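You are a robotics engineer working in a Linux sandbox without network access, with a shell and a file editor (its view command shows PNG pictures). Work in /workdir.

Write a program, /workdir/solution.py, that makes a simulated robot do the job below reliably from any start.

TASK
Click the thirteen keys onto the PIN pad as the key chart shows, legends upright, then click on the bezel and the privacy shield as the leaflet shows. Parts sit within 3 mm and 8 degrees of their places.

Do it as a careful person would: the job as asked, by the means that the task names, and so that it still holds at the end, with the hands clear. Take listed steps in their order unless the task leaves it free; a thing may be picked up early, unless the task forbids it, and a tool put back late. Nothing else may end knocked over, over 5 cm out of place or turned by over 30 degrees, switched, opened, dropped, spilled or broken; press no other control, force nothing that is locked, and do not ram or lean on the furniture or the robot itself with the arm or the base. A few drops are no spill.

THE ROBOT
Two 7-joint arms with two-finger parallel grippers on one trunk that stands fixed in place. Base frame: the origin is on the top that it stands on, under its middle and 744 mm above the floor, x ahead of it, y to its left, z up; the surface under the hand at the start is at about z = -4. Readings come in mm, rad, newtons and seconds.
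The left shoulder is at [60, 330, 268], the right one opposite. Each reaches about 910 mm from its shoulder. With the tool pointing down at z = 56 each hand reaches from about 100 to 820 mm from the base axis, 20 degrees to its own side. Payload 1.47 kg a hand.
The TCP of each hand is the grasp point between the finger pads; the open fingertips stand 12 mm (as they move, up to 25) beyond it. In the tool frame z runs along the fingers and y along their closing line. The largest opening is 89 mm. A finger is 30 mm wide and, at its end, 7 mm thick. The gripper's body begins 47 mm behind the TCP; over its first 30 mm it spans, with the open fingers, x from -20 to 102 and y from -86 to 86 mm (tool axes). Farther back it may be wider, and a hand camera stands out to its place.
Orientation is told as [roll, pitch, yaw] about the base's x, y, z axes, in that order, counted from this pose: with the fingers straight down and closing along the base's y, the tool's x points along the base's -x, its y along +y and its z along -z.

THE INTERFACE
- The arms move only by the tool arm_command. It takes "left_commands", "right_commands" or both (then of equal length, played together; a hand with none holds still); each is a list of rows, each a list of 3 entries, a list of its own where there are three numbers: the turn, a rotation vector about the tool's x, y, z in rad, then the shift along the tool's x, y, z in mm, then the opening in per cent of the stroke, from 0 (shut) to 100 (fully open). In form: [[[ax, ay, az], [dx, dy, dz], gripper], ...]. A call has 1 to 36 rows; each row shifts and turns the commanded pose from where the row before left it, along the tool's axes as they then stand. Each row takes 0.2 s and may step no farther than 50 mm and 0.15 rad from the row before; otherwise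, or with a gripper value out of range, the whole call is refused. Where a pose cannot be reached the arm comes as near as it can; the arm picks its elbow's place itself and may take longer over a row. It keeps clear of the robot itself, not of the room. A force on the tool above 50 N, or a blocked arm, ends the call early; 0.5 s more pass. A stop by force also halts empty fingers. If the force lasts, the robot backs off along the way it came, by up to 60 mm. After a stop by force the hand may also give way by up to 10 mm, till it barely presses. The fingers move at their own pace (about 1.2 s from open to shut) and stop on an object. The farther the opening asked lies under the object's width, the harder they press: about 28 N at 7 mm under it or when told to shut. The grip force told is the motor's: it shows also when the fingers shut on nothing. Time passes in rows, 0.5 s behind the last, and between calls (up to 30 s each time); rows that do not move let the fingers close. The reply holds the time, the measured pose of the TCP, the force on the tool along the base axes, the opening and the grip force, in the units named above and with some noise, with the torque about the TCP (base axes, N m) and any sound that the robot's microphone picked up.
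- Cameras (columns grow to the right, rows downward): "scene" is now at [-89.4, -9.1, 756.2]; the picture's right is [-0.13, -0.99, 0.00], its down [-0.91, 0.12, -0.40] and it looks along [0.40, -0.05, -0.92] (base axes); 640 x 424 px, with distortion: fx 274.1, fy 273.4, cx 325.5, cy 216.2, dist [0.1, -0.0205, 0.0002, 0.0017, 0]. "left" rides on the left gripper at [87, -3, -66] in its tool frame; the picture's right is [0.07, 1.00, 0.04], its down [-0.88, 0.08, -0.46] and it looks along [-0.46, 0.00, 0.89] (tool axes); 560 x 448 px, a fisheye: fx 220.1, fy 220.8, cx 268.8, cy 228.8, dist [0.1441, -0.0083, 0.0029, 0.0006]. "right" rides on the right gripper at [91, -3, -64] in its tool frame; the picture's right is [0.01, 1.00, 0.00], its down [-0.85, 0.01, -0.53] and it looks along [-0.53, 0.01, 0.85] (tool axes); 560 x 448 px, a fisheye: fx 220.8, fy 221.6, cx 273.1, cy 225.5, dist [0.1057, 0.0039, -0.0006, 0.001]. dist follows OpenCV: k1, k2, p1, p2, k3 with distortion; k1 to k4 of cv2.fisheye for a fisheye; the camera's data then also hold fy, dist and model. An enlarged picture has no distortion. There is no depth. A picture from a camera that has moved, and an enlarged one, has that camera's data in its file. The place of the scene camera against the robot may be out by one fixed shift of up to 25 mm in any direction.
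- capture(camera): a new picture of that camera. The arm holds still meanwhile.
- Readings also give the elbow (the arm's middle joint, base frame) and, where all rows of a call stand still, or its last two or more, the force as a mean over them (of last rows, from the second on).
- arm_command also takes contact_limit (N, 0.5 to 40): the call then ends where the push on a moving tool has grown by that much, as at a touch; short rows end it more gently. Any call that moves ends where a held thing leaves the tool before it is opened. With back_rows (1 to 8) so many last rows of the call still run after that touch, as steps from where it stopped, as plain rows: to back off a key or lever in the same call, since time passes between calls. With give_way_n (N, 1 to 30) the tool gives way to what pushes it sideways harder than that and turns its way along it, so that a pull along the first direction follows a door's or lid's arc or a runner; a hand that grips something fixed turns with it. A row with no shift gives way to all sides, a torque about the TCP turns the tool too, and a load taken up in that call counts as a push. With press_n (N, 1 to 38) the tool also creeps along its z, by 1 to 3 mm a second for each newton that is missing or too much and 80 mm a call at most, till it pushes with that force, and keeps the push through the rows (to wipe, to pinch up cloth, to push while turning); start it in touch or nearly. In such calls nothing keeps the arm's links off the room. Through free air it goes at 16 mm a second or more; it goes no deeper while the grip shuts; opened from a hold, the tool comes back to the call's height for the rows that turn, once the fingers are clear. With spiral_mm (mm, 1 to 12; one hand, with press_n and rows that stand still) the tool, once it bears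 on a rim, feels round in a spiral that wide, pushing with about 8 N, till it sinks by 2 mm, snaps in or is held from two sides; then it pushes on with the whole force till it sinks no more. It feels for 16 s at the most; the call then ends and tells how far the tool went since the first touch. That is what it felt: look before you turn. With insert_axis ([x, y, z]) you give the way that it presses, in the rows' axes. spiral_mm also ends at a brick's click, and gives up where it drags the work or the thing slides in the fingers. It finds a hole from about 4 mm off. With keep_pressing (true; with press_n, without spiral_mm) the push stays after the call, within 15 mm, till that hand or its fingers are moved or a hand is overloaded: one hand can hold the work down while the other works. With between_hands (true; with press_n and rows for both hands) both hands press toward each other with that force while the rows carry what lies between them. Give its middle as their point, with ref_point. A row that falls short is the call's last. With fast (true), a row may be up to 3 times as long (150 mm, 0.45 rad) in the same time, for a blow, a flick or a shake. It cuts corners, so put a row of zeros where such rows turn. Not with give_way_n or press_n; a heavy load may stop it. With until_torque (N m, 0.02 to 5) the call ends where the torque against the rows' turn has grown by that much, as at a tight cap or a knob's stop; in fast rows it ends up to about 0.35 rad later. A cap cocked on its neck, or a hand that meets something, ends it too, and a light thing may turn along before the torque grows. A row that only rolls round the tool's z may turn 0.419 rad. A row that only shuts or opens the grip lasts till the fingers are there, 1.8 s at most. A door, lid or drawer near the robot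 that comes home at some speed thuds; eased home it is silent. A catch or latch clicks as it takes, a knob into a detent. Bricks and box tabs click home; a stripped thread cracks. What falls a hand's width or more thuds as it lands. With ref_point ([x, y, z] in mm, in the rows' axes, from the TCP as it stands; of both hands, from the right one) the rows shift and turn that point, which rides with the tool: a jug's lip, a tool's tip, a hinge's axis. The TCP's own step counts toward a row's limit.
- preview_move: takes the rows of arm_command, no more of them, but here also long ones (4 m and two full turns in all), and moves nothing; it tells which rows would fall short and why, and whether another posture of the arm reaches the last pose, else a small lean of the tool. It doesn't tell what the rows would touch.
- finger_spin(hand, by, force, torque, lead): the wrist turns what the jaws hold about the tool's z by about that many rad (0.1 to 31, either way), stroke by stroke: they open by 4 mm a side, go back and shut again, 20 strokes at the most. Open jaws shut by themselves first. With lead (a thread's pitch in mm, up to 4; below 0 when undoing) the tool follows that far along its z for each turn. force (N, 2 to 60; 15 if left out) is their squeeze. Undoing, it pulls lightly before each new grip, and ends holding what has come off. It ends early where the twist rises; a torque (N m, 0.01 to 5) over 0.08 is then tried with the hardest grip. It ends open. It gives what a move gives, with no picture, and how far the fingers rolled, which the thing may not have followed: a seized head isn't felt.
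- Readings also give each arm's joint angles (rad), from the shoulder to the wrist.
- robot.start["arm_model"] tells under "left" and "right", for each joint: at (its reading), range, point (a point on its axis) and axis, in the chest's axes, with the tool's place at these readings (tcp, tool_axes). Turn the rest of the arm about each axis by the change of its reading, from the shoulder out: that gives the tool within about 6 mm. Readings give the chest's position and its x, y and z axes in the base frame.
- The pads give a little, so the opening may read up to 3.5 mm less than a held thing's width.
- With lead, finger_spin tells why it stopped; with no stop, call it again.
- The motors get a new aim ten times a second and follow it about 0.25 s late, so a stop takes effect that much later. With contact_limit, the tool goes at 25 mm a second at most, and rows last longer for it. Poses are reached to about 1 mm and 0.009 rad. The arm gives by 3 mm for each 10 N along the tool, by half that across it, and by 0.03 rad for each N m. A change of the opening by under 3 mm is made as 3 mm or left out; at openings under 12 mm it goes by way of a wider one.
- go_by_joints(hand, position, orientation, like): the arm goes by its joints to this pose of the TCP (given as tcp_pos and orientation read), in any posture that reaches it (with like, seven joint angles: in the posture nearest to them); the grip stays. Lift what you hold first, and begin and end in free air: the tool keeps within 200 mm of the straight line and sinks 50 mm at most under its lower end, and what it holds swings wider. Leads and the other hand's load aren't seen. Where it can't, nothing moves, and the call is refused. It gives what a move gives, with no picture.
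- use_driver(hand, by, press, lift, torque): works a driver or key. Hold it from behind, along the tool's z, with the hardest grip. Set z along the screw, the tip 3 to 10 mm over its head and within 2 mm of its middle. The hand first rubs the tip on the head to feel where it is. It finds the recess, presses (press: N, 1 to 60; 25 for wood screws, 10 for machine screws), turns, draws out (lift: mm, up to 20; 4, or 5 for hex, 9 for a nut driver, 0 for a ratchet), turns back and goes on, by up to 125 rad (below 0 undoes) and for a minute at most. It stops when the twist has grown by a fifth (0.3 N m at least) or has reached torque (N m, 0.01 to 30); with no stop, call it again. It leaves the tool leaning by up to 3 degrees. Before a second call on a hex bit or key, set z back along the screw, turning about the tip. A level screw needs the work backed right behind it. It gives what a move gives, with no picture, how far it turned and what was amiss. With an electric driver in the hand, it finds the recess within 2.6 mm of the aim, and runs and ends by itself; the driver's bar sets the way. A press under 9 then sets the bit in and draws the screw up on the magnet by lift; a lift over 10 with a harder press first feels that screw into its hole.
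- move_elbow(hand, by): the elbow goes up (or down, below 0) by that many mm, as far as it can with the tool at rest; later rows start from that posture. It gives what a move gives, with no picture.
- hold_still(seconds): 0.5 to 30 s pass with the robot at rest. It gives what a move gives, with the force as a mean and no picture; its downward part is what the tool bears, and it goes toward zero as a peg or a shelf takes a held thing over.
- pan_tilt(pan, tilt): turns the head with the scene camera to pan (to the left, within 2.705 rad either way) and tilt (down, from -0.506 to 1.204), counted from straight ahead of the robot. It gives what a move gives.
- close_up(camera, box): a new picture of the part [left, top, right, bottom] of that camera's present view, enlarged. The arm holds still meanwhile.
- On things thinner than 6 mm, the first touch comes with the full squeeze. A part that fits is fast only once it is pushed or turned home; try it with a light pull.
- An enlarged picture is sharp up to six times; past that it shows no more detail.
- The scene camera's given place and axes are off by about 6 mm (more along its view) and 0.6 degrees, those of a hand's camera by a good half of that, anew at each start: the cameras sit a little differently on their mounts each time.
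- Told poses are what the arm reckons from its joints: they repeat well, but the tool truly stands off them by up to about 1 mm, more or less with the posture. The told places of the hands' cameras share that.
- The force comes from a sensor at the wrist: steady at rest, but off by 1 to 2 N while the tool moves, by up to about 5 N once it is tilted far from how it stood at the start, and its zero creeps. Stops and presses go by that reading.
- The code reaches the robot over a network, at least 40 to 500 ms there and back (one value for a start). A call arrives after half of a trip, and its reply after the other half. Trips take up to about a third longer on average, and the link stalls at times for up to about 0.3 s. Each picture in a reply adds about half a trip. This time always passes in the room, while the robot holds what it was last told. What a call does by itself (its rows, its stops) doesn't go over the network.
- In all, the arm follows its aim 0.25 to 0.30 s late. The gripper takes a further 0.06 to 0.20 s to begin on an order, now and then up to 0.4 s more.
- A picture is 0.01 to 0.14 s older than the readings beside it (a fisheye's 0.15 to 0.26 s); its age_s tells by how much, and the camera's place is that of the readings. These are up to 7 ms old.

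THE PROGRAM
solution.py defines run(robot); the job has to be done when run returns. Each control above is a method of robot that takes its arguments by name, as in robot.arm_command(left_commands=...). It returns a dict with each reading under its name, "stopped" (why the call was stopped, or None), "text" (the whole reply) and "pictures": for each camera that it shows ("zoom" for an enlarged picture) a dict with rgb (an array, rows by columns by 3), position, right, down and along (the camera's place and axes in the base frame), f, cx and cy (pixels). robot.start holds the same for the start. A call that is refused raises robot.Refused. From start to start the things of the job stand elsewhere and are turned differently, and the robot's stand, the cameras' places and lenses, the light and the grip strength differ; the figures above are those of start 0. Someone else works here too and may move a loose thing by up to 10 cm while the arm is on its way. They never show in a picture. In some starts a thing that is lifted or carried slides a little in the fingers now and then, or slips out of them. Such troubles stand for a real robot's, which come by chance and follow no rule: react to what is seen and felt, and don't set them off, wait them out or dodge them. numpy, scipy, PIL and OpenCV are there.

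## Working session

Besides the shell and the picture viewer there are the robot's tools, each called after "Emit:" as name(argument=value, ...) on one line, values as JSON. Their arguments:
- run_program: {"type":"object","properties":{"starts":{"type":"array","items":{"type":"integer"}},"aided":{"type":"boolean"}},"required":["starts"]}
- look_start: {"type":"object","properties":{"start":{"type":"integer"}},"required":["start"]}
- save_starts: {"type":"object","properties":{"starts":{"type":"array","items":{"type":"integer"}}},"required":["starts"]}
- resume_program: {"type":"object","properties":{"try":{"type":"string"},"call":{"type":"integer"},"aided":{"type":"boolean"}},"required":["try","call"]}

Start 0 reads:
t: 0.0
left_tcp_pos: [428.0, 177.1, 244.9]
left_orientation: [-0.001, 0.0, 0.002]
left_force: [0.0, 0.0, 0.0]
left_wrist_torque: [0.0, 0.0, 0.0]
left_finger_gap: 88.8
left_finger_force: 0.1
left_joint angles: [1.304, -0.375, -0.812, 2.243, -0.291, 1.178, -2.499]
left_elbow: [77.0, 411.2, 554.0]
right_tcp_pos: [418.5, -196.9, 282.3]
right_orientation: [0.0, 0.0, 0.0]
right_force: [0.0, 0.0, 0.0]
right_wrist_torque: [0.0, 0.0, 0.0]
right_finger_gap: 88.8
right_finger_force: 0.0
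right_joint angles: [1.147, -0.426, -0.67, 2.203, -0.271, 1.292, -2.543]
right_elbow: [55.0, -420.1, 551.9]
chest position: [0.1, -0.0, 267.9]
chest axes: [[1.0, -0.0001, 0.0], [0.0001, 1.0, 0.0], [0.0, 0.0, 1.0]]
head pan, tilt: [-0.129, 1.161]
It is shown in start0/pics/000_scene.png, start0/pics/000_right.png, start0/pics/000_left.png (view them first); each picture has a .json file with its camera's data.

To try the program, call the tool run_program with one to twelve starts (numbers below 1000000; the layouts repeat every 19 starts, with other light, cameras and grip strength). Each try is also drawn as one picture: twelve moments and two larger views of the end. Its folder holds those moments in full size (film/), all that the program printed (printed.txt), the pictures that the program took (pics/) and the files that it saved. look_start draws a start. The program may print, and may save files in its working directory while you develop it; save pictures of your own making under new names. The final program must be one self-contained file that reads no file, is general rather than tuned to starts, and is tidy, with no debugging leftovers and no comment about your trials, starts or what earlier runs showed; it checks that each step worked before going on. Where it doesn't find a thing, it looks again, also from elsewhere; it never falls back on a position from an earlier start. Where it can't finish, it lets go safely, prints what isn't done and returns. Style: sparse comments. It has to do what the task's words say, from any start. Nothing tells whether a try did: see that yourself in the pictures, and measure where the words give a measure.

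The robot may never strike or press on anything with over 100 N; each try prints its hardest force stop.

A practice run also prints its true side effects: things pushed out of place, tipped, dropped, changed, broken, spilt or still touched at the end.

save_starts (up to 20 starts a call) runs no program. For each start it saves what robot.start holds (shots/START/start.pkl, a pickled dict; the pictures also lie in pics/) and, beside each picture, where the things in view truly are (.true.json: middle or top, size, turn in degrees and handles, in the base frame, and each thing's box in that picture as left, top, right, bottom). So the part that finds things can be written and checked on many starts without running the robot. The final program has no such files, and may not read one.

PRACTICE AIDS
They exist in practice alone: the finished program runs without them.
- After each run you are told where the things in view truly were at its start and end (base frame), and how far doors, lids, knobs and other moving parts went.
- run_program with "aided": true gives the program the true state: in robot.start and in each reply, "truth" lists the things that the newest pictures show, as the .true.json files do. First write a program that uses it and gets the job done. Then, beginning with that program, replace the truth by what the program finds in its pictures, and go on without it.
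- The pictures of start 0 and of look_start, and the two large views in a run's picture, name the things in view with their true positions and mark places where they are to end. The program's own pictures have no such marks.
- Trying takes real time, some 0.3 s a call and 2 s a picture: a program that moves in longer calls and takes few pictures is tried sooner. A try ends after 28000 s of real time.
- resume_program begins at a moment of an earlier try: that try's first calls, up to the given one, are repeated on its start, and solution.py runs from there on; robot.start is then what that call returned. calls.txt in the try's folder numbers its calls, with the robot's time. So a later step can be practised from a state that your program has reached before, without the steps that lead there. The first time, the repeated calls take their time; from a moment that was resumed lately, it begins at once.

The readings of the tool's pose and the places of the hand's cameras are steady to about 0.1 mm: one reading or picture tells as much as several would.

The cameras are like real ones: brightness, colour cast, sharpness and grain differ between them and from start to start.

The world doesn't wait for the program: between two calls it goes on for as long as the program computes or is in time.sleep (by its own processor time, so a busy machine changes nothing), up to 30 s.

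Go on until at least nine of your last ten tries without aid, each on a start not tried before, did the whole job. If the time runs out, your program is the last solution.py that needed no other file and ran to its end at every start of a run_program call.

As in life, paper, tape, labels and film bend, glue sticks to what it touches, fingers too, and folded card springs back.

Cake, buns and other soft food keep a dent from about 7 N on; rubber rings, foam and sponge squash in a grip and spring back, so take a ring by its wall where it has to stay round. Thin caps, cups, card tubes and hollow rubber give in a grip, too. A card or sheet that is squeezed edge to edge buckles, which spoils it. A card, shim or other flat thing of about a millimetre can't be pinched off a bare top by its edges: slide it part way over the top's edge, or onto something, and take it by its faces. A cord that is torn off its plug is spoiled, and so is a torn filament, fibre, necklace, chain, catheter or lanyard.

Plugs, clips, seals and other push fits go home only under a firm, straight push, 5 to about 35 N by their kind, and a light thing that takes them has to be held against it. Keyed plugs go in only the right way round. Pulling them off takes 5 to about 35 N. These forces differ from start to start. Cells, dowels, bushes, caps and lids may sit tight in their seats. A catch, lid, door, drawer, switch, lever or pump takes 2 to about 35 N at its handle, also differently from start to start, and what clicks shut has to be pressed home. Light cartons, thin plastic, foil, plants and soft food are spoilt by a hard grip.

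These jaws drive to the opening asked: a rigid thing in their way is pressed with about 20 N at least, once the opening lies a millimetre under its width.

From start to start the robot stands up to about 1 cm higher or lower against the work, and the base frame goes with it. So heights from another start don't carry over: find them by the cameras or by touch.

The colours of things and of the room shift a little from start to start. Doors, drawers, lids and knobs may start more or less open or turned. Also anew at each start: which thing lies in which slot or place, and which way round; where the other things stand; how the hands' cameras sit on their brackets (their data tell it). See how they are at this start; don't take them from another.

```bash
cd /workdir; ls -laR . | head -50; for f in start0/pics/*.json; do echo $f; cat $f; echo; done; nproc; free -g; python3 -c "import cv2, scipy, numpy; print(cv2.__version__, scipy.__version__, numpy.__version__)"
```

```text
.:
total 16
drwxr-xr-x  4 agent agent 4096 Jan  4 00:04 .
drwxr-xr-x 22 root  root  4096 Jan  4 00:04 ..
drwxr-xr-x  2 agent agent 4096 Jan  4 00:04 pics
drwxr-xr-x  3 agent agent 4096 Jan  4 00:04 start0

./pics:
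total 8
drwxr-xr-x 2 agent agent 4096 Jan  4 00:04 .
drwxr-xr-x 4 agent agent 4096 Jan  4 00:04 ..

./start0:
total 12
drwxr-xr-x 3 agent agent 4096 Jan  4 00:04 .
drwxr-xr-x 4 agent agent 4096 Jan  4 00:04 ..
drwxr-xr-x 2 agent agent 4096 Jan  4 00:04 pics

./start0/pics:
total 1052
drwxr-xr-x 2 agent agent   4096 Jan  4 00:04 .
drwxr-xr-x 3 agent agent   4096 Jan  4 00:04 ..
-rw-r--r-- 1 agent agent    271 Jan  1  1970 000_left.json
-rw-r--r-- 1 agent agent 327721 Jan  1  1970 000_left.png
-rw-r--r-- 1 agent agent    270 Jan  1  1970 000_right.json
-rw-r--r-- 1 agent agent 362694 Jan  1  1970 000_right.png
-rw-r--r-- 1 agent agent    270 Jan  1  1970 000_scene.json
-rw-r--r-- 1 agent agent 357080 Jan  1  1970 000_scene.png
start0/pics/000_left.json
{"position": [339.9, 174.3, 310.0], "right": [-0.0764, 0.9964, -0.0379], "down": [0.884, 0.0852, 0.4596], "along": [0.4611, 0.0016, -0.8873], "f": 220.1, "cx": 268.8, "cy": 228.8, "fy": 220.8, "dist": [0.1441, -0.0083, 0.0029, 0.0006], "model": "fisheye", "age_s": 0.245}
start0/pics/000_right.json
{"position": [328.3, -199.6, 346.0], "right": [-0.012, 0.9999, 0.0034], "down": [0.8506, 0.0084, 0.5258], "along": [0.5258, 0.0092, -0.8506], "f": 220.8, "cx": 273.1, "cy": 225.5, "fy": 221.6, "dist": [0.1057, 0.0039, -0.0006, 0.001], "model": "fisheye", "age_s": 0.235}
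start0/pics/000_scene.json
{"position": [-89.4, -9.1, 756.2], "right": [-0.1283, -0.9917, 0.0], "down": [-0.9092, 0.1176, -0.3994], "along": [0.3961, -0.0512, -0.9168], "f": 274.1, "cx": 325.5, "cy": 216.2, "fy": 273.4, "dist": [0.1, -0.0205, 0.0002, 0.0017, 0], "model": "radial", "age_s": 0.031}
2
               total        used        free      shared  buff/cache   available
Mem:               3           0           3           0           0           3
Swap:              0           0           0
4.12.0 1.16.1 2.3.5
```

View /workdir/start0/pics/000_scene.png

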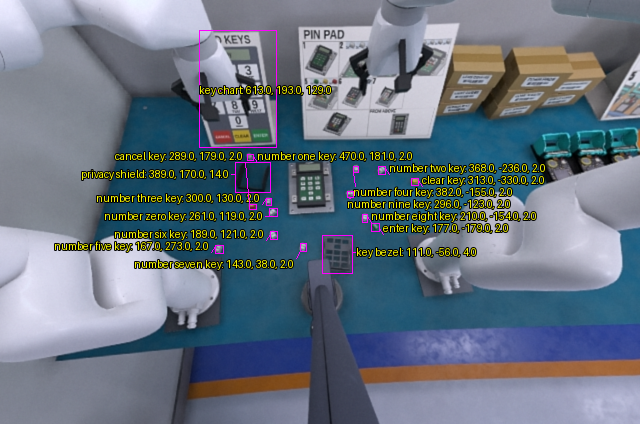

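View /workdir/start0/pics/000_right.png

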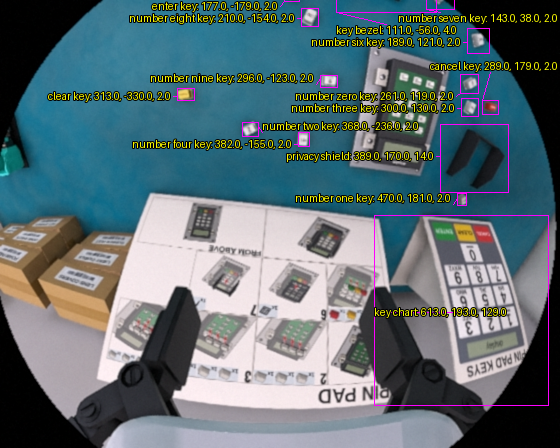

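View /workdir/start0/pics/000_left.png

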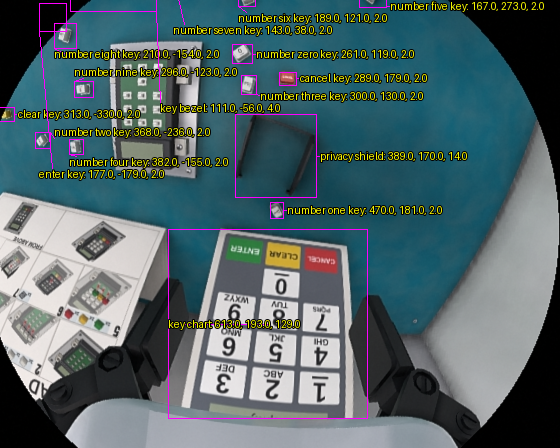

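Emit:
save_starts(starts=[0,1,2,3,4,5,6,7,8])

```text
shots/0: start.pkl, pics/000_scene.true.json, pics/000_right.true.json, pics/000_left.true.json
shots/1: start.pkl, pics/000_scene.true.json, pics/000_right.true.json, pics/000_left.true.json
shots/2: start.pkl, pics/000_scene.true.json, pics/000_right.true.json, pics/000_left.true.json
shots/3: start.pkl, pics/000_scene.true.json, pics/000_right.true.json, pics/000_left.true.json
shots/4: start.pkl, pics/000_scene.true.json, pics/000_right.true.json, pics/000_left.true.json
shots/5: start.pkl, pics/000_scene.true.json, pics/000_right.true.json, pics/000_left.true.json
shots/6: start.pkl, pics/000_scene.true.json, pics/000_right.true.json, pics/000_left.true.json
shots/7: start.pkl, pics/000_scene.true.json, pics/000_right.true.json, pics/000_left.true.json
shots/8: start.pkl, pics/000_scene.true.json, pics/000_right.true.json, pics/000_left.true.json
```

```bash
cd /workdir; ls -R shots | head -30; cat shots/0/pics/*scene*.true.json
```

```text
shots:
0
1
2
3
4
5
6
7
8

shots/0:
pics
start.pkl

shots/0/pics:
000_left.json
000_left.png
000_left.true.json
000_right.json
000_right.png
000_right.true.json
000_scene.json
000_scene.png
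000_scene.true.json

shots/1:
pics
start.pkl

{"time_s": 0.0, "things": [{"name": "number one key", "centre": [470.0, 181.0, 2.0], "size": [20.0, 14.0, 11.0], "yaw": -147.0, "tilt": 0, "foot_top_z": [-4.0, 7.0], "box": [247, 154, 253, 160]}, {"name": "number two key", "centre": [368.0, -236.0, 2.0], "size": [20.0, 14.0, 11.0], "yaw": 117.0, "tilt": 0, "foot_top_z": [-4.0, 7.0], "box": [378, 166, 385, 174]}, {"name": "number three key", "centre": [300.0, 130.0, 2.0], "size": [20.0, 14.0, 11.0], "yaw": 169.0, "tilt": 0, "foot_top_z": [-4.0, 7.0], "box": [266, 198, 271, 205]}, {"name": "number four key", "centre": [382.0, -155.0, 2.0], "size": [20.0, 14.0, 11.0], "yaw": -3.0, "tilt": 0, "foot_top_z": [-4.0, 7.0], "box": [353, 166, 358, 172]}, {"name": "number five key", "centre": [167.0, 273.0, 2.0], "size": [20.0, 14.0, 11.0], "yaw": -23.0, "tilt": 0, "foot_top_z": [-4.0, 7.0], "box": [215, 245, 223, 253]}, {"name": "number six key", "centre": [189.0, 121.0, 2.0], "size": [20.0, 14.0, 11.0], "yaw": 24.0, "tilt": 0, "foot_top_z": [-4.0, 7.0], "box": [270, 231, 277, 239]}, {"name": "number seven key", "centre": [143.0, 38.0, 2.0], "size": [20.0, 14.0, 11.0], "yaw": 155.0, "tilt": 0, "foot_top_z": [-4.0, 7.0], "box": [300, 243, 306, 251]}, {"name": "number eight key", "centre": [210.0, -154.0, 2.0], "size": [20.0, 14.0, 11.0], "yaw": 157.0, "tilt": 0, "foot_top_z": [-4.0, 7.0], "box": [362, 214, 367, 222]}, {"name": "number nine key", "centre": [296.0, -123.0, 2.0], "size": [20.0, 14.0, 11.0], "yaw": -91.0, "tilt": 0, "foot_top_z": [-4.0, 7.0], "box": [347, 191, 353, 197]}, {"name": "number zero key", "centre": [261.0, 119.0, 2.0], "size": [20.0, 14.0, 11.0], "yaw": 125.0, "tilt": 0, "foot_top_z": [-4.0, 7.0], "box": [269, 208, 277, 216]}, {"name": "cancel key", "centre": [289.0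, 179.0, 2.0], "size": [20.0, 14.0, 11.0], "yaw": 89.0, "tilt": 0, "foot_top_z": [-4.0, 7.0], "box": [249, 204, 256, 209]}, {"name": "clear key", "centre": [313.0, -330.0, 2.0], "size": [20.0, 14.0, 11.0], "yaw": -87.0, "tilt": 0, "foot_top_z": [-4.0, 7.0], "box": [411, 178, 418, 185]}, {"name": "enter key", "centre": [177.0, -179.0, 2.0], "size": [20.0, 14.0, 11.0], "yaw": -154.0, "tilt": 0, "foot_top_z": [-4.0, 7.0], "box": [371, 223, 379, 231]}, {"name": "key bezel", "centre": [111.0, -56.0, 4.0], "size": [84.0, 100.0, 16.0], "yaw": 78.0, "tilt": 0, "foot_top_z": [-4.0, 12.0], "box": [322, 235, 352, 273]}, {"name": "privacy shield", "centre": [389.0, 170.0, 14.0], "size": [83.0, 89.0, 36.0], "yaw": 76.0, "tilt": 0, "foot_top_z": [-4.0, 32.0], "box": [235, 162, 270, 192]}, {"name": "key chart", "centre": [613.0, 193.0, 129.0], "size": [210.0, 193.0, 265.0], "yaw": -93.0, "tilt": 0, "foot_top_z": [-4.0, 262.0], "box": [199, 30, 276, 147]}]}
```

```bash
cd /workdir; cat > show.py <<'E'
import pickle,json,cv2,numpy as np
s=pickle.load(open('shots/0/start.pkl','rb'))
for k,v in s.items():
    if k=='pictures':
        for c,p in v.items(): print(c,{a:(b if a!='rgb' else b.shape) for a,b in p.items()})
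    else: print(repr(k),v)
ims=[cv2.imread(f'shots/{i}/pics/000_scene.png') for i in range(9)]
cv2.imwrite('pics/m.png',np.vstack([np.hstack(ims[i*3:i*3+3]) for i in range(3)]))
for i in range(9):
    print(i)
    for t in json.load(open(f'shots/{i}/pics/000_scene.true.json'))['things']:
        print('  ',t['name'],t['centre'],t['size'],t['yaw'],t['tilt'],t['foot_top_z'],{k:v for k,v in t.items() if k not in('name','centre','size','yaw','tilt','foot_top_z','box')})
E
python3 show.py
```

```text
'stopped' None
'text' t: 0.0
left_tcp_pos: [428.0, 177.1, 244.9]
left_orientation: [-0.001, 0.0, 0.002]
left_force: [0.0, 0.0, 0.0]
left_wrist_torque: [0.0, 0.0, 0.0]
left_finger_gap: 88.8
left_finger_force: 0.1
left_joint angles: [1.304, -0.375, -0.812, 2.243, -0.291, 1.178, -2.499]
left_elbow: [77.0, 411.2, 554.0]
right_tcp_pos: [418.5, -196.9, 282.3]
right_orientation: [0.0, 0.0, 0.0]
right_force: [0.0, 0.0, 0.0]
right_wrist_torque: [0.0, 0.0, 0.0]
right_finger_gap: 88.8
right_finger_force: 0.0
right_joint angles: [1.147, -0.426, -0.67, 2.203, -0.271, 1.292, -2.543]
right_elbow: [55.0, -420.1, 551.9]
chest position: [0.1, -0.0, 267.9]
chest axes: [[1.0, -0.0001, 0.0], [0.0001, 1.0, 0.0], [0.0, 0.0, 1.0]]
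head pan, tilt: [-0.129, 1.161]
't' 0.0
'left_tcp_pos' [428.0, 177.1, 244.9]
'left_orientation' [-0.001, 0.0, 0.002]
'left_force' [0.0, 0.0, 0.0]
'left_wrist_torque' [0.0, 0.0, 0.0]
'left_finger_gap' 88.8
'left_finger_force' 0.1
'left_joint angles' [1.304, -0.375, -0.812, 2.243, -0.291, 1.178, -2.499]
'left_elbow' [77.0, 411.2, 554.0]
'right_tcp_pos' [418.5, -196.9, 282.3]
'right_orientation' [0.0, 0.0, 0.0]
'right_force' [0.0, 0.0, 0.0]
'right_wrist_torque' [0.0, 0.0, 0.0]
'right_finger_gap' 88.8
'right_finger_force' 0.0
'right_joint angles' [1.147, -0.426, -0.67, 2.203, -0.271, 1.292, -2.543]
'right_elbow' [55.0, -420.1, 551.9]
'chest position' [0.1, -0.0, 267.9]
'chest axes' [[1.0, -0.0001, 0.0], [0.0001, 1.0, 0.0], [0.0, 0.0, 1.0]]
'head pan, tilt' [-0.129, 1.161]
scene {'position': array([-89.4,  -9.1, 756.2]), 'right': array([-0.1283, -0.9917,  0.    ]), 'down': array([-0.9092,  0.1176, -0.3994]), 'along': array([ 0.3961, -0.0512, -0.9168]), 'f': 274.1, 'cx': 325.5, 'cy': 216.2, 'fy': 273.4, 'dist': array([ 0.1   , -0.0205,  0.0002,  0.0017,  0.    ]), 'model': 'radial', 'age_s': 0.031, 'rgb': (424, 640, 3)}
right {'position': array([ 328.3, -199.6,  346. ]), 'right': array([-0.012 ,  0.9999,  0.0034]), 'down': array([0.8506, 0.0084, 0.5258]), 'along': array([ 0.5258,  0.0092, -0.8506]), 'f': 220.8, 'cx': 273.1, 'cy': 225.5, 'fy': 221.6, 'dist': array([ 0.1057,  0.0039, -0.0006,  0.001 ]), 'model': 'fisheye', 'age_s': 0.235, 'rgb': (448, 560, 3)}
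left {'position': array([339.9, 174.3, 310. ]), 'right': array([-0.0764,  0.9964, -0.0379]), 'down': array([0.884 , 0.0852, 0.4596]), 'along': array([ 0.4611,  0.0016, -0.8873]), 'f': 220.1, 'cx': 268.8, 'cy': 228.8, 'fy': 220.8, 'dist': array([ 0.1441, -0.0083,  0.0029,  0.0006]), 'model': 'fisheye', 'age_s': 0.245, 'rgb': (448, 560, 3)}
'arm_model' {'left': {'at': [1.30306, -0.37577, -0.8121, 2.24327, -0.29199, 1.17757, -2.49861], 'range': [[-3.05433, 3.05433], [-2.02458, 2.05949], [-3.05433, 3.05433], [-0.05236, 3.15905], [-3.05433, 3.05433], [-1.65806, 3.10669], [-3.05433, 3.05433]], 'point': [[60.0, 330.0, 0.0], [60.0, 330.0, 0.0], [31.6, 433.7, 272.6], [77.2, 411.4, 285.8], [366.8, 222.9, 223.6], [366.8, 222.9, 223.6], [427.8, 177.3, 126.7]], 'axis': [[0.0, 0.0, -1.0], [0.9644, 0.2645, 0.0], [0.0971, -0.3539, -0.9302], [0.4849, 0.833, -0.2664], [-0.7404, 0.5531, 0.382], [0.5984, 0.8012, -0.0003], [-0.0008, 0.001, 1.0]], 'slides': [False, False, False, False, False, False, False], 'tcp': [427.9, 177.2, -23.1], 'tool_axes': [[-1.0, -0.0014, -0.0008], [-0.0014, 1.0, -0.001], [0.0008, -0.001, -1.0]]}, 'right': {'at': [1.14651, -0.42586, -0.66951, 2.20243, -0.26983, 1.29085, -2.54347], 'range': [[-3.05433, 3.05433], [-2.02458, 2.05949], [-3.05433, 3.05433], [-0.05236, 3.15905], [-3.05433, 3.05433], [-1.65806, 3.10669], [-3.05433, 3.05433]], 'point': [[60.0, -330.0, 0.0], [60.0, -330.0, 0.0], [10.2, -440.3, 266.9], [55.3, -419.6, 283.9], [356.0, -239.6, 261.0], [356.0, -239.6, 261.0], [418.8, -196.8, 164.0]], 'axis': [[0.0, 0.0, 1.0], [-0.9113, 0.4117, 0.0], [-0.1701, -0.3765, 0.9107], [-0.4819, 0.8379, 0.2564], [0.7942, 0.5413, -0.2763], [-0.5631, 0.8264, 0.0002], [-0.0001, 0.0002, -1.0]], 'slides': [False, False, False, False, False, False, False], 'tcp': [418.8, -196.8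, 14.2], 'tool_axes': [[-1.0, 0.0, 0.0001], [0.0, 1.0, 0.0002], [-0.0001, 0.0002, -1.0]]}}
0
   number one key [470.0, 181.0, 2.0] [20.0, 14.0, 11.0] -147.0 0 [-4.0, 7.0] {}
   number two key [368.0, -236.0, 2.0] [20.0, 14.0, 11.0] 117.0 0 [-4.0, 7.0] {}
   number three key [300.0, 130.0, 2.0] [20.0, 14.0, 11.0] 169.0 0 [-4.0, 7.0] {}
   number four key [382.0, -155.0, 2.0] [20.0, 14.0, 11.0] -3.0 0 [-4.0, 7.0] {}
   number five key [167.0, 273.0, 2.0] [20.0, 14.0, 11.0] -23.0 0 [-4.0, 7.0] {}
   number six key [189.0, 121.0, 2.0] [20.0, 14.0, 11.0] 24.0 0 [-4.0, 7.0] {}
   number seven key [143.0, 38.0, 2.0] [20.0, 14.0, 11.0] 155.0 0 [-4.0, 7.0] {}
   number eight key [210.0, -154.0, 2.0] [20.0, 14.0, 11.0] 157.0 0 [-4.0, 7.0] {}
   number nine key [296.0, -123.0, 2.0] [20.0, 14.0, 11.0] -91.0 0 [-4.0, 7.0] {}
   number zero key [261.0, 119.0, 2.0] [20.0, 14.0, 11.0] 125.0 0 [-4.0, 7.0] {}
   cancel key [289.0, 179.0, 2.0] [20.0, 14.0, 11.0] 89.0 0 [-4.0, 7.0] {}
   clear key [313.0, -330.0, 2.0] [20.0, 14.0, 11.0] -87.0 0 [-4.0, 7.0] {}
   enter key [177.0, -179.0, 2.0] [20.0, 14.0, 11.0] -154.0 0 [-4.0, 7.0] {}
   key bezel [111.0, -56.0, 4.0] [84.0, 100.0, 16.0] 78.0 0 [-4.0, 12.0] {}
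   privacy shield [389.0, 170.0, 14.0] [83.0, 89.0, 36.0] 76.0 0 [-4.0, 32.0] {}
   key chart [613.0, 193.0, 129.0] [210.0, 193.0, 265.0] -93.0 0 [-4.0, 262.0] {}
1
   number one key [108.0, -71.0, 0.0] [20.0, 14.0, 11.0] -1.0 0 [-6.0, 5.0] {}
   number two key [106.0, -238.0, 0.0] [20.0, 14.0, 11.0] -73.0 0 [-6.0, 5.0] {}
   number three key [372.0, -175.0, 0.0] [20.0, 14.0, 11.0] 130.0 0 [-6.0, 5.0] {}
   number four key [468.0, 392.0, 0.0] [20.0, 14.0, 11.0] 71.0 0 [-6.0, 5.0] {}
   number five key [262.0, -122.0, 0.0] [20.0, 14.0, 11.0] -96.0 0 [-6.0, 5.0] {}
   number six key [377.0, 284.0, 0.0] [20.0, 14.0, 11.0] -96.0 0 [-6.0, 5.0] {}
   number seven key [431.0, -81.0, 0.0] [20.0, 14.0, 11.0] -100.0 0 [-6.0, 5.0] {}
   number eight key [297.0, 276.0, 0.0] [20.0, 14.0, 11.0] -99.0 0 [-6.0, 5.0] {}
   number nine key [483.0, 182.0, 0.0] [20.0, 14.0, 11.0] 4.0 0 [-6.0, 5.0] {}
   number zero key [248.0, 402.0, 0.0] [20.0, 14.0, 11.0] -125.0 0 [-6.0, 5.0] {}
   cancel key [426.0, -6.0, 0.0] [20.0, 14.0, 11.0] 85.0 0 [-6.0, 5.0] {}
   clear key [224.0, 209.0, 0.0] [20.0, 14.0, 11.0] -44.0 0 [-6.0, 5.0] {}
   enter key [498.0, -142.0, 0.0] [20.0, 14.0, 11.0] 123.0 0 [-6.0, 5.0] {}
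   key bezel [198.0, 48.0, 2.0] [84.0, 100.0, 16.0] 165.0 0 [-6.0, 10.0] {}
   privacy shield [327.0, -59.0, 12.0] [83.0, 89.0, 36.0] 173.0 0 [-6.0, 30.0] {}
   key chart [600.0, 278.0, 127.0] [210.0, 193.0, 265.0] -86.0 0 [-6.0, 259.0] {}
2
   number one key [456.0, 46.0, 0.0] [20.0, 14.0, 11.0] -88.0 0 [-6.0, 5.0] {}
   number two key [345.0, -158.0, 0.0] [20.0, 14.0, 11.0] -53.0 0 [-6.0, 5.0] {}
   number three key [242.0, 291.0, 0.0] [20.0, 14.0, 11.0] 117.0 0 [-6.0, 5.0] {}
   number four key [471.0, -247.0, 0.0] [20.0, 14.0, 11.0] -61.0 0 [-6.0, 5.0] {}
   number five key [369.0, -191.0, 0.0] [20.0, 14.0, 11.0] 100.0 0 [-6.0, 5.0] {}
   number six key [271.0, 164.0, 0.0] [20.0, 14.0, 11.0] -80.0 0 [-6.0, 5.0] {}
   number seven key [424.0, -131.0, 0.0] [20.0, 14.0, 11.0] 158.0 0 [-6.0, 5.0] {}
   number eight key [216.0, -108.0, 0.0] [20.0, 14.0, 11.0] -19.0 0 [-6.0, 5.0] {}
   number nine key [322.0, 89.0, 0.0] [20.0, 14.0, 11.0] 140.0 0 [-6.0, 5.0] {}
   number zero key [281.0, 208.0, 0.0] [20.0, 14.0, 11.0] 74.0 0 [-6.0, 5.0] {}
   cancel key [302.0, -102.0, 0.0] [20.0, 14.0, 11.0] 29.0 0 [-6.0, 5.0] {}
   clear key [239.0, -296.0, 0.0] [20.0, 14.0, 11.0] 154.0 0 [-6.0, 5.0] {}
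   enter key [388.0, 95.0, 0.0] [20.0, 14.0, 11.0] 128.0 0 [-6.0, 5.0] {}
   key bezel [357.0, 254.0, 2.0] [84.0, 100.0, 16.0] 171.0 0 [-6.0, 10.0] {}
   privacy shield [368.0, -264.0, 12.0] [83.0, 89.0, 36.0] 92.0 0 [-6.0, 30.0] {}
   pin pad leaflet [637.0, -185.0, 127.0] [420.0, 193.0, 265.0] -88.0 0 [-6.0, 260.0] {}
3
   number one key [309.0, 109.0, -1.0] [20.0, 14.0, 11.0] 82.0 0 [-7.0, 4.0] {}
   number two key [343.0, -308.0, -1.0] [20.0, 14.0, 11.0] -33.0 0 [-7.0, 4.0] {}
   number three key [410.0, -105.0, -1.0] [20.0, 14.0, 11.0] 15.0 0 [-7.0, 4.0] {}
   number four key [313.0, -126.0, -1.0] [20.0, 14.0, 11.0] 123.0 0 [-7.0, 4.0] {}
   number five key [207.0, -30.0, -1.0] [20.0, 14.0, 11.0] -17.0 0 [-7.0, 4.0] {}
   number six key [184.0, 27.0, -1.0] [20.0, 14.0, 11.0] -171.0 0 [-7.0, 4.0] {}
   number seven key [206.0, 137.0, -1.0] [20.0, 14.0, 11.0] -65.0 0 [-7.0, 4.0] {}
   number eight key [206.0, -185.0, -1.0] [20.0, 14.0, 11.0] 120.0 0 [-7.0, 4.0] {}
   number nine key [262.0, 140.0, -1.0] [20.0, 14.0, 11.0] 32.0 0 [-7.0, 4.0] {}
   number zero key [405.0, 105.0, -1.0] [20.0, 14.0, 11.0] -68.0 0 [-7.0, 4.0] {}
   cancel key [254.0, -103.0, -1.0] [20.0, 14.0, 11.0] -166.0 0 [-7.0, 4.0] {}
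   clear key [448.0, -18.0, -1.0] [20.0, 14.0, 11.0] -153.0 0 [-7.0, 4.0] {}
   enter key [347.0, 141.0, -1.0] [20.0, 14.0, 11.0] -44.0 0 [-7.0, 4.0] {}
   key bezel [238.0, 279.0, 1.0] [84.0, 100.0, 16.0] 33.0 0 [-7.0, 9.0] {}
   privacy shield [448.0, -200.0, 11.0] [83.0, 89.0, 36.0] 36.0 0 [-7.0, 29.0] {}
   key chart [560.0, 196.0, 126.0] [210.0, 193.0, 265.0] -72.0 0 [-7.0, 259.0] {}
4
   number one key [310.0, 67.0, 1.0] [20.0, 14.0, 11.0] -91.0 0 [-4.0, 7.0] {}
   number two key [257.0, -339.0, 1.0] [20.0, 14.0, 11.0] 79.0 0 [-4.0, 7.0] {}
   number three key [451.0, -115.0, 1.0] [20.0, 14.0, 11.0] 74.0 0 [-4.0, 7.0] {}
   number four key [115.0, -99.0, 1.0] [20.0, 14.0, 11.0] -8.0 0 [-4.0, 7.0] {}
   number five key [340.0, -151.0, 1.0] [20.0, 14.0, 11.0] -180.0 0 [-4.0, 7.0] {}
   number six key [273.0, 162.0, 1.0] [20.0, 14.0, 11.0] 18.0 0 [-4.0, 7.0] {}
   number seven key [223.0, -138.0, 1.0] [20.0, 14.0, 11.0] -97.0 0 [-4.0, 7.0] {}
   number eight key [106.0, 95.0, 1.0] [20.0, 14.0, 11.0] -91.0 0 [-4.0, 7.0] {}
   number nine key [440.0, -35.0, 1.0] [20.0, 14.0, 11.0] -30.0 0 [-4.0, 7.0] {}
   cancel key [180.0, -152.0, 1.0] [20.0, 14.0, 11.0] 21.0 0 [-4.0, 7.0] {}
   clear key [280.0, 127.0, 1.0] [20.0, 14.0, 11.0] -18.0 0 [-4.0, 7.0] {}
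   enter key [212.0, 61.0, 1.0] [20.0, 14.0, 11.0] -99.0 0 [-4.0, 7.0] {}
   key bezel [119.0, 211.0, 4.0] [84.0, 100.0, 16.0] -65.0 0 [-4.0, 12.0] {}
   privacy shield [389.0, -443.0, 14.0] [83.0, 89.0, 36.0] -168.0 0 [-4.0, 32.0] {}
   carton of lens covers [682.0, -459.0, 133.0] [140.0, 105.0, 55.0] -91.0 0 [106.0, 161.0] {}
   carton of light guides [682.0, -455.0, 78.0] [140.0, 105.0, 55.0] -86.0 0 [51.0, 106.0] {}
5
   number one key [132.0, 169.0, 2.0] [20.0, 14.0, 11.0] -110.0 0 [-4.0, 7.0] {}
   number two key [199.0, -258.0, 2.0] [20.0, 14.0, 11.0] 46.0 0 [-4.0, 7.0] {}
   number three key [422.0, -202.0, 2.0] [20.0, 14.0, 11.0] 83.0 0 [-4.0, 7.0] {}
   number four key [373.0, 8.0, 2.0] [20.0, 14.0, 11.0] 105.0 0 [-4.0, 7.0] {}
   number five key [216.0, -216.0, 2.0] [20.0, 14.0, 11.0] 68.0 0 [-4.0, 7.0] {}
   number six key [350.0, -268.0, 2.0] [20.0, 14.0, 11.0] 111.0 0 [-4.0, 7.0] {}
   number seven key [244.0, -392.0, 2.0] [20.0, 14.0, 11.0] 117.0 0 [-4.0, 7.0] {}
   number eight key [323.0, 81.0, 2.0] [20.0, 14.0, 11.0] -161.0 0 [-4.0, 7.0] {}
   number nine key [269.0, 123.0, 2.0] [20.0, 14.0, 11.0] 151.0 0 [-4.0, 7.0] {}
   number zero key [219.0, -80.0, 2.0] [20.0, 14.0, 11.0] 140.0 0 [-4.0, 7.0] {}
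   cancel key [468.0, -134.0, 2.0] [20.0, 14.0, 11.0] -40.0 0 [-4.0, 7.0] {}
   clear key [445.0, 174.0, 2.0] [20.0, 14.0, 11.0] -84.0 0 [-4.0, 7.0] {}
   enter key [470.0, -199.0, 2.0] [20.0, 14.0, 11.0] -42.0 0 [-4.0, 7.0] {}
   key bezel [171.0, 58.0, 4.0] [84.0, 100.0, 16.0] 165.0 0 [-4.0, 12.0] {}
   privacy shield [391.0, -341.0, 14.0] [83.0, 89.0, 36.0] -61.0 0 [-4.0, 32.0] {}
   carton of lens covers [595.0, -624.0, 134.0] [140.0, 105.0, 55.0] -104.0 0 [106.0, 161.0] {}
6
   number one key [48.0, 182.0, 0.0] [20.0, 14.0, 11.0] -54.0 0 [-5.0, 6.0] {}
   number two key [362.0, 439.0, 0.0] [20.0, 14.0, 11.0] -15.0 0 [-5.0, 6.0] {}
   number three key [213.0, 10.0, 0.0] [20.0, 14.0, 11.0] -69.0 0 [-5.0, 6.0] {}
   number four key [303.0, -275.0, 0.0] [20.0, 14.0, 11.0] 137.0 0 [-5.0, 6.0] {}
   number five key [185.0, 214.0, 0.0] [20.0, 14.0, 11.0] -135.0 0 [-5.0, 6.0] {}
   number six key [284.0, 441.0, 0.0] [20.0, 14.0, 11.0] 172.0 0 [-5.0, 6.0] {}
   number seven key [384.0, -14.0, 0.0] [20.0, 14.0, 11.0] 111.0 0 [-5.0, 6.0] {}
   number eight key [198.0, 61.0, 0.0] [20.0, 14.0, 11.0] 136.0 0 [-5.0, 6.0] {}
   number nine key [296.0, 276.0, 0.0] [20.0, 14.0, 11.0] 23.0 0 [-5.0, 6.0] {}
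   number zero key [471.0, 218.0, 0.0] [20.0, 14.0, 11.0] -134.0 0 [-5.0, 6.0] {}
   cancel key [285.0, 52.0, 0.0] [20.0, 14.0, 11.0] -80.0 0 [-5.0, 6.0] {}
   clear key [234.0, 296.0, 0.0] [20.0, 14.0, 11.0] 89.0 0 [-5.0, 6.0] {}
   enter key [122.0, 35.0, 0.0] [20.0, 14.0, 11.0] 136.0 0 [-5.0, 6.0] {}
   key bezel [413.0, 284.0, 3.0] [84.0, 100.0, 16.0] -97.0 0 [-5.0, 11.0] {}
   privacy shield [393.0, -153.0, 13.0] [83.0, 89.0, 36.0] -47.0 0 [-5.0, 31.0] {}
   key chart [600.0, 294.0, 127.0] [210.0, 193.0, 265.0] -90.0 0 [-5.0, 260.0] {}
7
   number one key [93.0, 5.0, -2.0] [20.0, 14.0, 11.0] -105.0 0 [-7.0, 4.0] {}
   number two key [314.0, -299.0, -2.0] [20.0, 14.0, 11.0] -37.0 0 [-7.0, 4.0] {}
   number three key [141.0, 284.0, -2.0] [20.0, 14.0, 11.0] 30.0 0 [-7.0, 4.0] {}
   number four key [464.0, -286.0, -2.0] [20.0, 14.0, 11.0] -13.0 0 [-7.0, 4.0] {}
   number five key [451.0, -118.0, -2.0] [20.0, 14.0, 11.0] 82.0 0 [-7.0, 4.0] {}
   number six key [409.0, -321.0, -2.0] [20.0, 14.0, 11.0] -35.0 0 [-7.0, 4.0] {}
   number seven key [123.0, 217.0, -2.0] [20.0, 14.0, 11.0] 176.0 0 [-7.0, 4.0] {}
   number eight key [160.0, 168.0, -2.0] [20.0, 14.0, 11.0] 120.0 0 [-7.0, 4.0] {}
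   number nine key [420.0, 72.0, -2.0] [20.0, 14.0, 11.0] 35.0 0 [-7.0, 4.0] {}
   number zero key [228.0, 286.0, -2.0] [20.0, 14.0, 11.0] 89.0 0 [-7.0, 4.0] {}
   cancel key [185.0, -95.0, -2.0] [20.0, 14.0, 11.0] -38.0 0 [-7.0, 4.0] {}
   clear key [373.0, -197.0, -2.0] [20.0, 14.0, 11.0] -92.0 0 [-7.0, 4.0] {}
   enter key [235.0, -190.0, -2.0] [20.0, 14.0, 11.0] 32.0 0 [-7.0, 4.0] {}
   key bezel [261.0, 164.0, 1.0] [84.0, 100.0, 16.0] -144.0 0 [-7.0, 9.0] {}
   privacy shield [284.0, -394.0, 11.0] [83.0, 89.0, 36.0] -36.0 0 [-7.0, 29.0] {}
   key chart [549.0, 240.0, 125.0] [210.0, 193.0, 265.0] -65.0 0 [-7.0, 258.0] {}
8
   number one key [212.0, 266.0, 2.0] [20.0, 14.0, 11.0] 91.0 0 [-4.0, 7.0] {}
   number two key [247.0, -321.0, 2.0] [20.0, 14.0, 11.0] 163.0 0 [-4.0, 7.0] {}
   number three key [202.0, -1.0, 2.0] [20.0, 14.0, 11.0] -143.0 0 [-4.0, 7.0] {}
   number four key [211.0, 355.0, 2.0] [20.0, 14.0, 11.0] -144.0 0 [-4.0, 7.0] {}
   number five key [205.0, 70.0, 2.0] [20.0, 14.0, 11.0] -60.0 0 [-4.0, 7.0] {}
   number six key [384.0, 145.0, 2.0] [20.0, 14.0, 11.0] -62.0 0 [-4.0, 7.0] {}
   number seven key [287.0, -401.0, 2.0] [20.0, 14.0, 11.0] 157.0 0 [-4.0, 7.0] {}
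   number eight key [148.0, 199.0, 2.0] [20.0, 14.0, 11.0] -105.0 0 [-4.0, 7.0] {}
   number nine key [442.0, -13.0, 2.0] [20.0, 14.0, 11.0] -138.0 0 [-4.0, 7.0] {}
   number zero key [223.0, -98.0, 2.0] [20.0, 14.0, 11.0] -29.0 0 [-4.0, 7.0] {}
   cancel key [147.0, 20.0, 2.0] [20.0, 14.0, 11.0] -138.0 0 [-4.0, 7.0] {}
   clear key [220.0, -218.0, 2.0] [20.0, 14.0, 11.0] -151.0 0 [-4.0, 7.0] {}
   enter key [241.0, 138.0, 2.0] [20.0, 14.0, 11.0] -91.0 0 [-4.0, 7.0] {}
   key bezel [338.0, -143.0, 4.0] [84.0, 100.0, 16.0] -88.0 0 [-4.0, 12.0] {}
   privacy shield [374.0, -296.0, 14.0] [83.0, 89.0, 36.0] 14.0 0 [-4.0, 32.0] {}
   pin pad leaflet [563.0, -213.0, 129.0] [420.0, 193.0, 265.0] -93.0 0 [-4.0, 262.0] {}
```

View /workdir/pics/m.png

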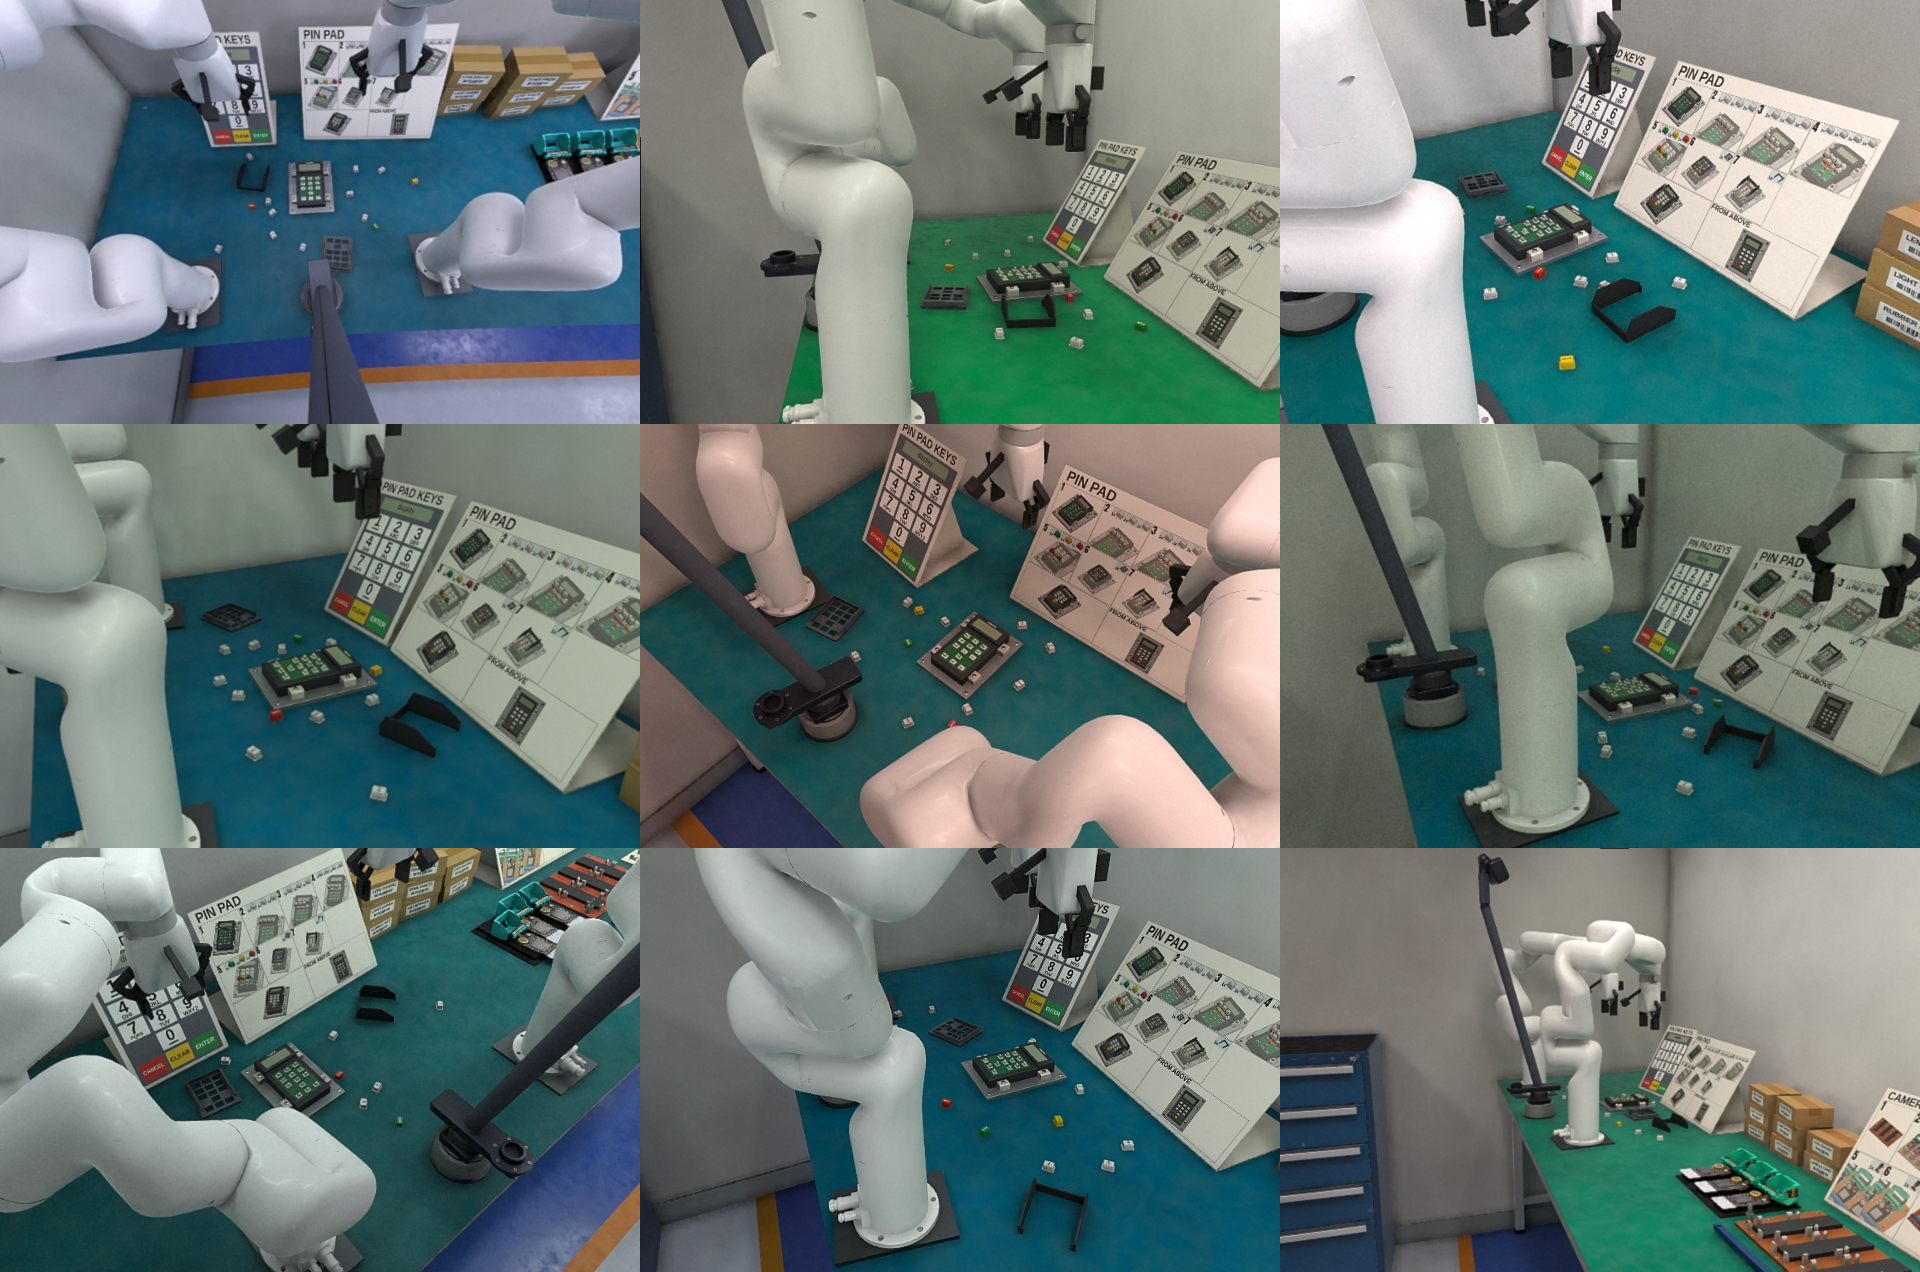

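```bash
cd /workdir; cat > lib0.py <<'E'
import numpy as np, cv2, pickle
from scipy.spatial.transform import Rotation as Rot
R0=np.diag([-1.,1.,-1.])
def rot(rpy): return Rot.from_euler('xyz',rpy).as_matrix()@R0
def project(p,X):
    X=np.asarray(X,float); d=X-p['position']
    x,y,z=d@p['right'],d@p['down'],d@p['along']
    k=p.get('dist'); m=p.get('model')
    if m=='fisheye':
        r=np.hypot(x,y)+1e-9; t=np.arctan2(r,z); t2=t*t
        s=t*(1+t2*(k[0]+t2*(k[1]+t2*(k[2]+t2*k[3]))))/r
        a,b=x*s,y*s
    else:
        a,b=x/z,y/z
        if k is not None and m=='radial':
            r2=a*a+b*b; s=1+r2*(k[0]+r2*(k[1]+r2*k[4]))
            a,b=a*s+2*k[2]*a*b+k[3]*(r2+2*a*a), b*s+k[2]*(r2+2*b*b)+2*k[3]*a*b
    return np.stack([p['f']*a+p['cx'],p.get('fy',p['f'])*b+p['cy']],-1)
class B:
    def __init__(s,robot):
        s.r=robot; s.last=robot.start; s.grip={'left':100,'right':100}; s.saved={}
    def pose(s,h): return np.array(s.last[h+'_tcp_pos']),rot(s.last[h+'_orientation'])
    def rows(s,h,pos,R,g=None,step=45,astep=.14):
        p0,Ra=s.pose(h); pos=np.array(pos,float)
        if g is not None: s.grip[h]=g
        rv=Rot.from_matrix(Ra.T@R).as_rotvec()
        n=int(max(1,np.ceil(np.linalg.norm(pos-p0)/step),np.ceil(np.linalg.norm(rv)/astep)))
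        out=[]
        for i in range(n):
            Ri=Ra@Rot.from_rotvec(rv*i/n).as_matrix()
            out.append([(rv/n).tolist(),(Ri.T@(pos-p0)/n).tolist(),s.grip[h]])
        return out
    def go(s,h,pos,R,g=None,step=45,**kw):
        rows=s.rows(h,pos,R,g,step)
        for i in range(0,len(rows),36):
            s.last=s.r.arm_command(**{h+'_commands':rows[i:i+36]},**kw)
            if s.last['stopped']: print('STOP',s.last['stopped']);break
        print(h,'to',np.round(pos,1),'at',s.last[h+'_tcp_pos'],s.last[h+'_orientation'],'F',s.last[h+'_force'],'gap',s.last[h+'_finger_gap'],s.last[h+'_finger_force'],'q',s.last[h+'_joint angles'],'t',s.last['t'],list(s.last['pictures']))
        return s.last
    def cap(s,c,name=None):
        p=s.r.capture(camera=c)['pictures'][c]
        if name: s.save(name,p)
        return p
    def zoom(s,c,box,name=None):
        r=s.r.close_up(camera=c,box=[int(round(v)) for v in box]); p=r['pictures']['zoom']
        if name: s.save(name,p); print(name,box,p['rgb'].shape,{k:v for k,v in p.items() if k!='rgb'})
        return p
    def zoom_at(s,c,p,X,half,name=None):
        u,v=project(p,X); return s.zoom(c,[u-half,v-half,u+half,v+half],name)
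    def save(s,name,p):
        pickle.dump(p,open(name+'.pkl','wb')); cv2.imwrite(name+'.png',p['rgb'][...,::-1])
E
cat lib0.py > solution.py; cat >> solution.py <<'E'
def run(robot):
    b=B(robot)
    print(robot.start.get('truth'))
    r=b.go('right',[420,-170,240],rot([0,-0.15,0]))
    print(r['text'])
    p=b.cap('right','leaf0')
    b.go('right',[440,-170,240],rot([0,-0.5,0]))
    p=b.cap('right','leaf')
    for i,u in enumerate([100,210,320]):
        for j,v in enumerate([100,190,280]):
            b.zoom('right',[u,v,u+140,v+112],f'leaf_{i}{j}')
    b.go('right',[380,-250,240],rot([0,0,0]))
    b.go('left',[380,250,240],rot([0,0,0]))
    b.go('right',[370,-20,130],rot([0,0,0]))
    p=b.cap('right','pad')
    b.zoom_at('right',p,[330,0,20],130,'padz')
    b.zoom_at('right',p,[300,0,20],60,'padz2')
    b.zoom_at('right',p,[296,-123,5],25,'key9')
    b.zoom_at('right',p,[382,-155,5],25,'key4')
    b.go('right',[220,-56,130],rot([0,0,0]))
    p=b.cap('right','bez')
    b.zoom_at('right',p,[111,-56,5],90,'bezz')
    b.go('left',[420,170,150],rot([0,0,0]))
    p=b.cap('left','sh')
    b.zoom_at('left',p,[389,170,15],80,'shz')
E
```

```text
(no output)
```

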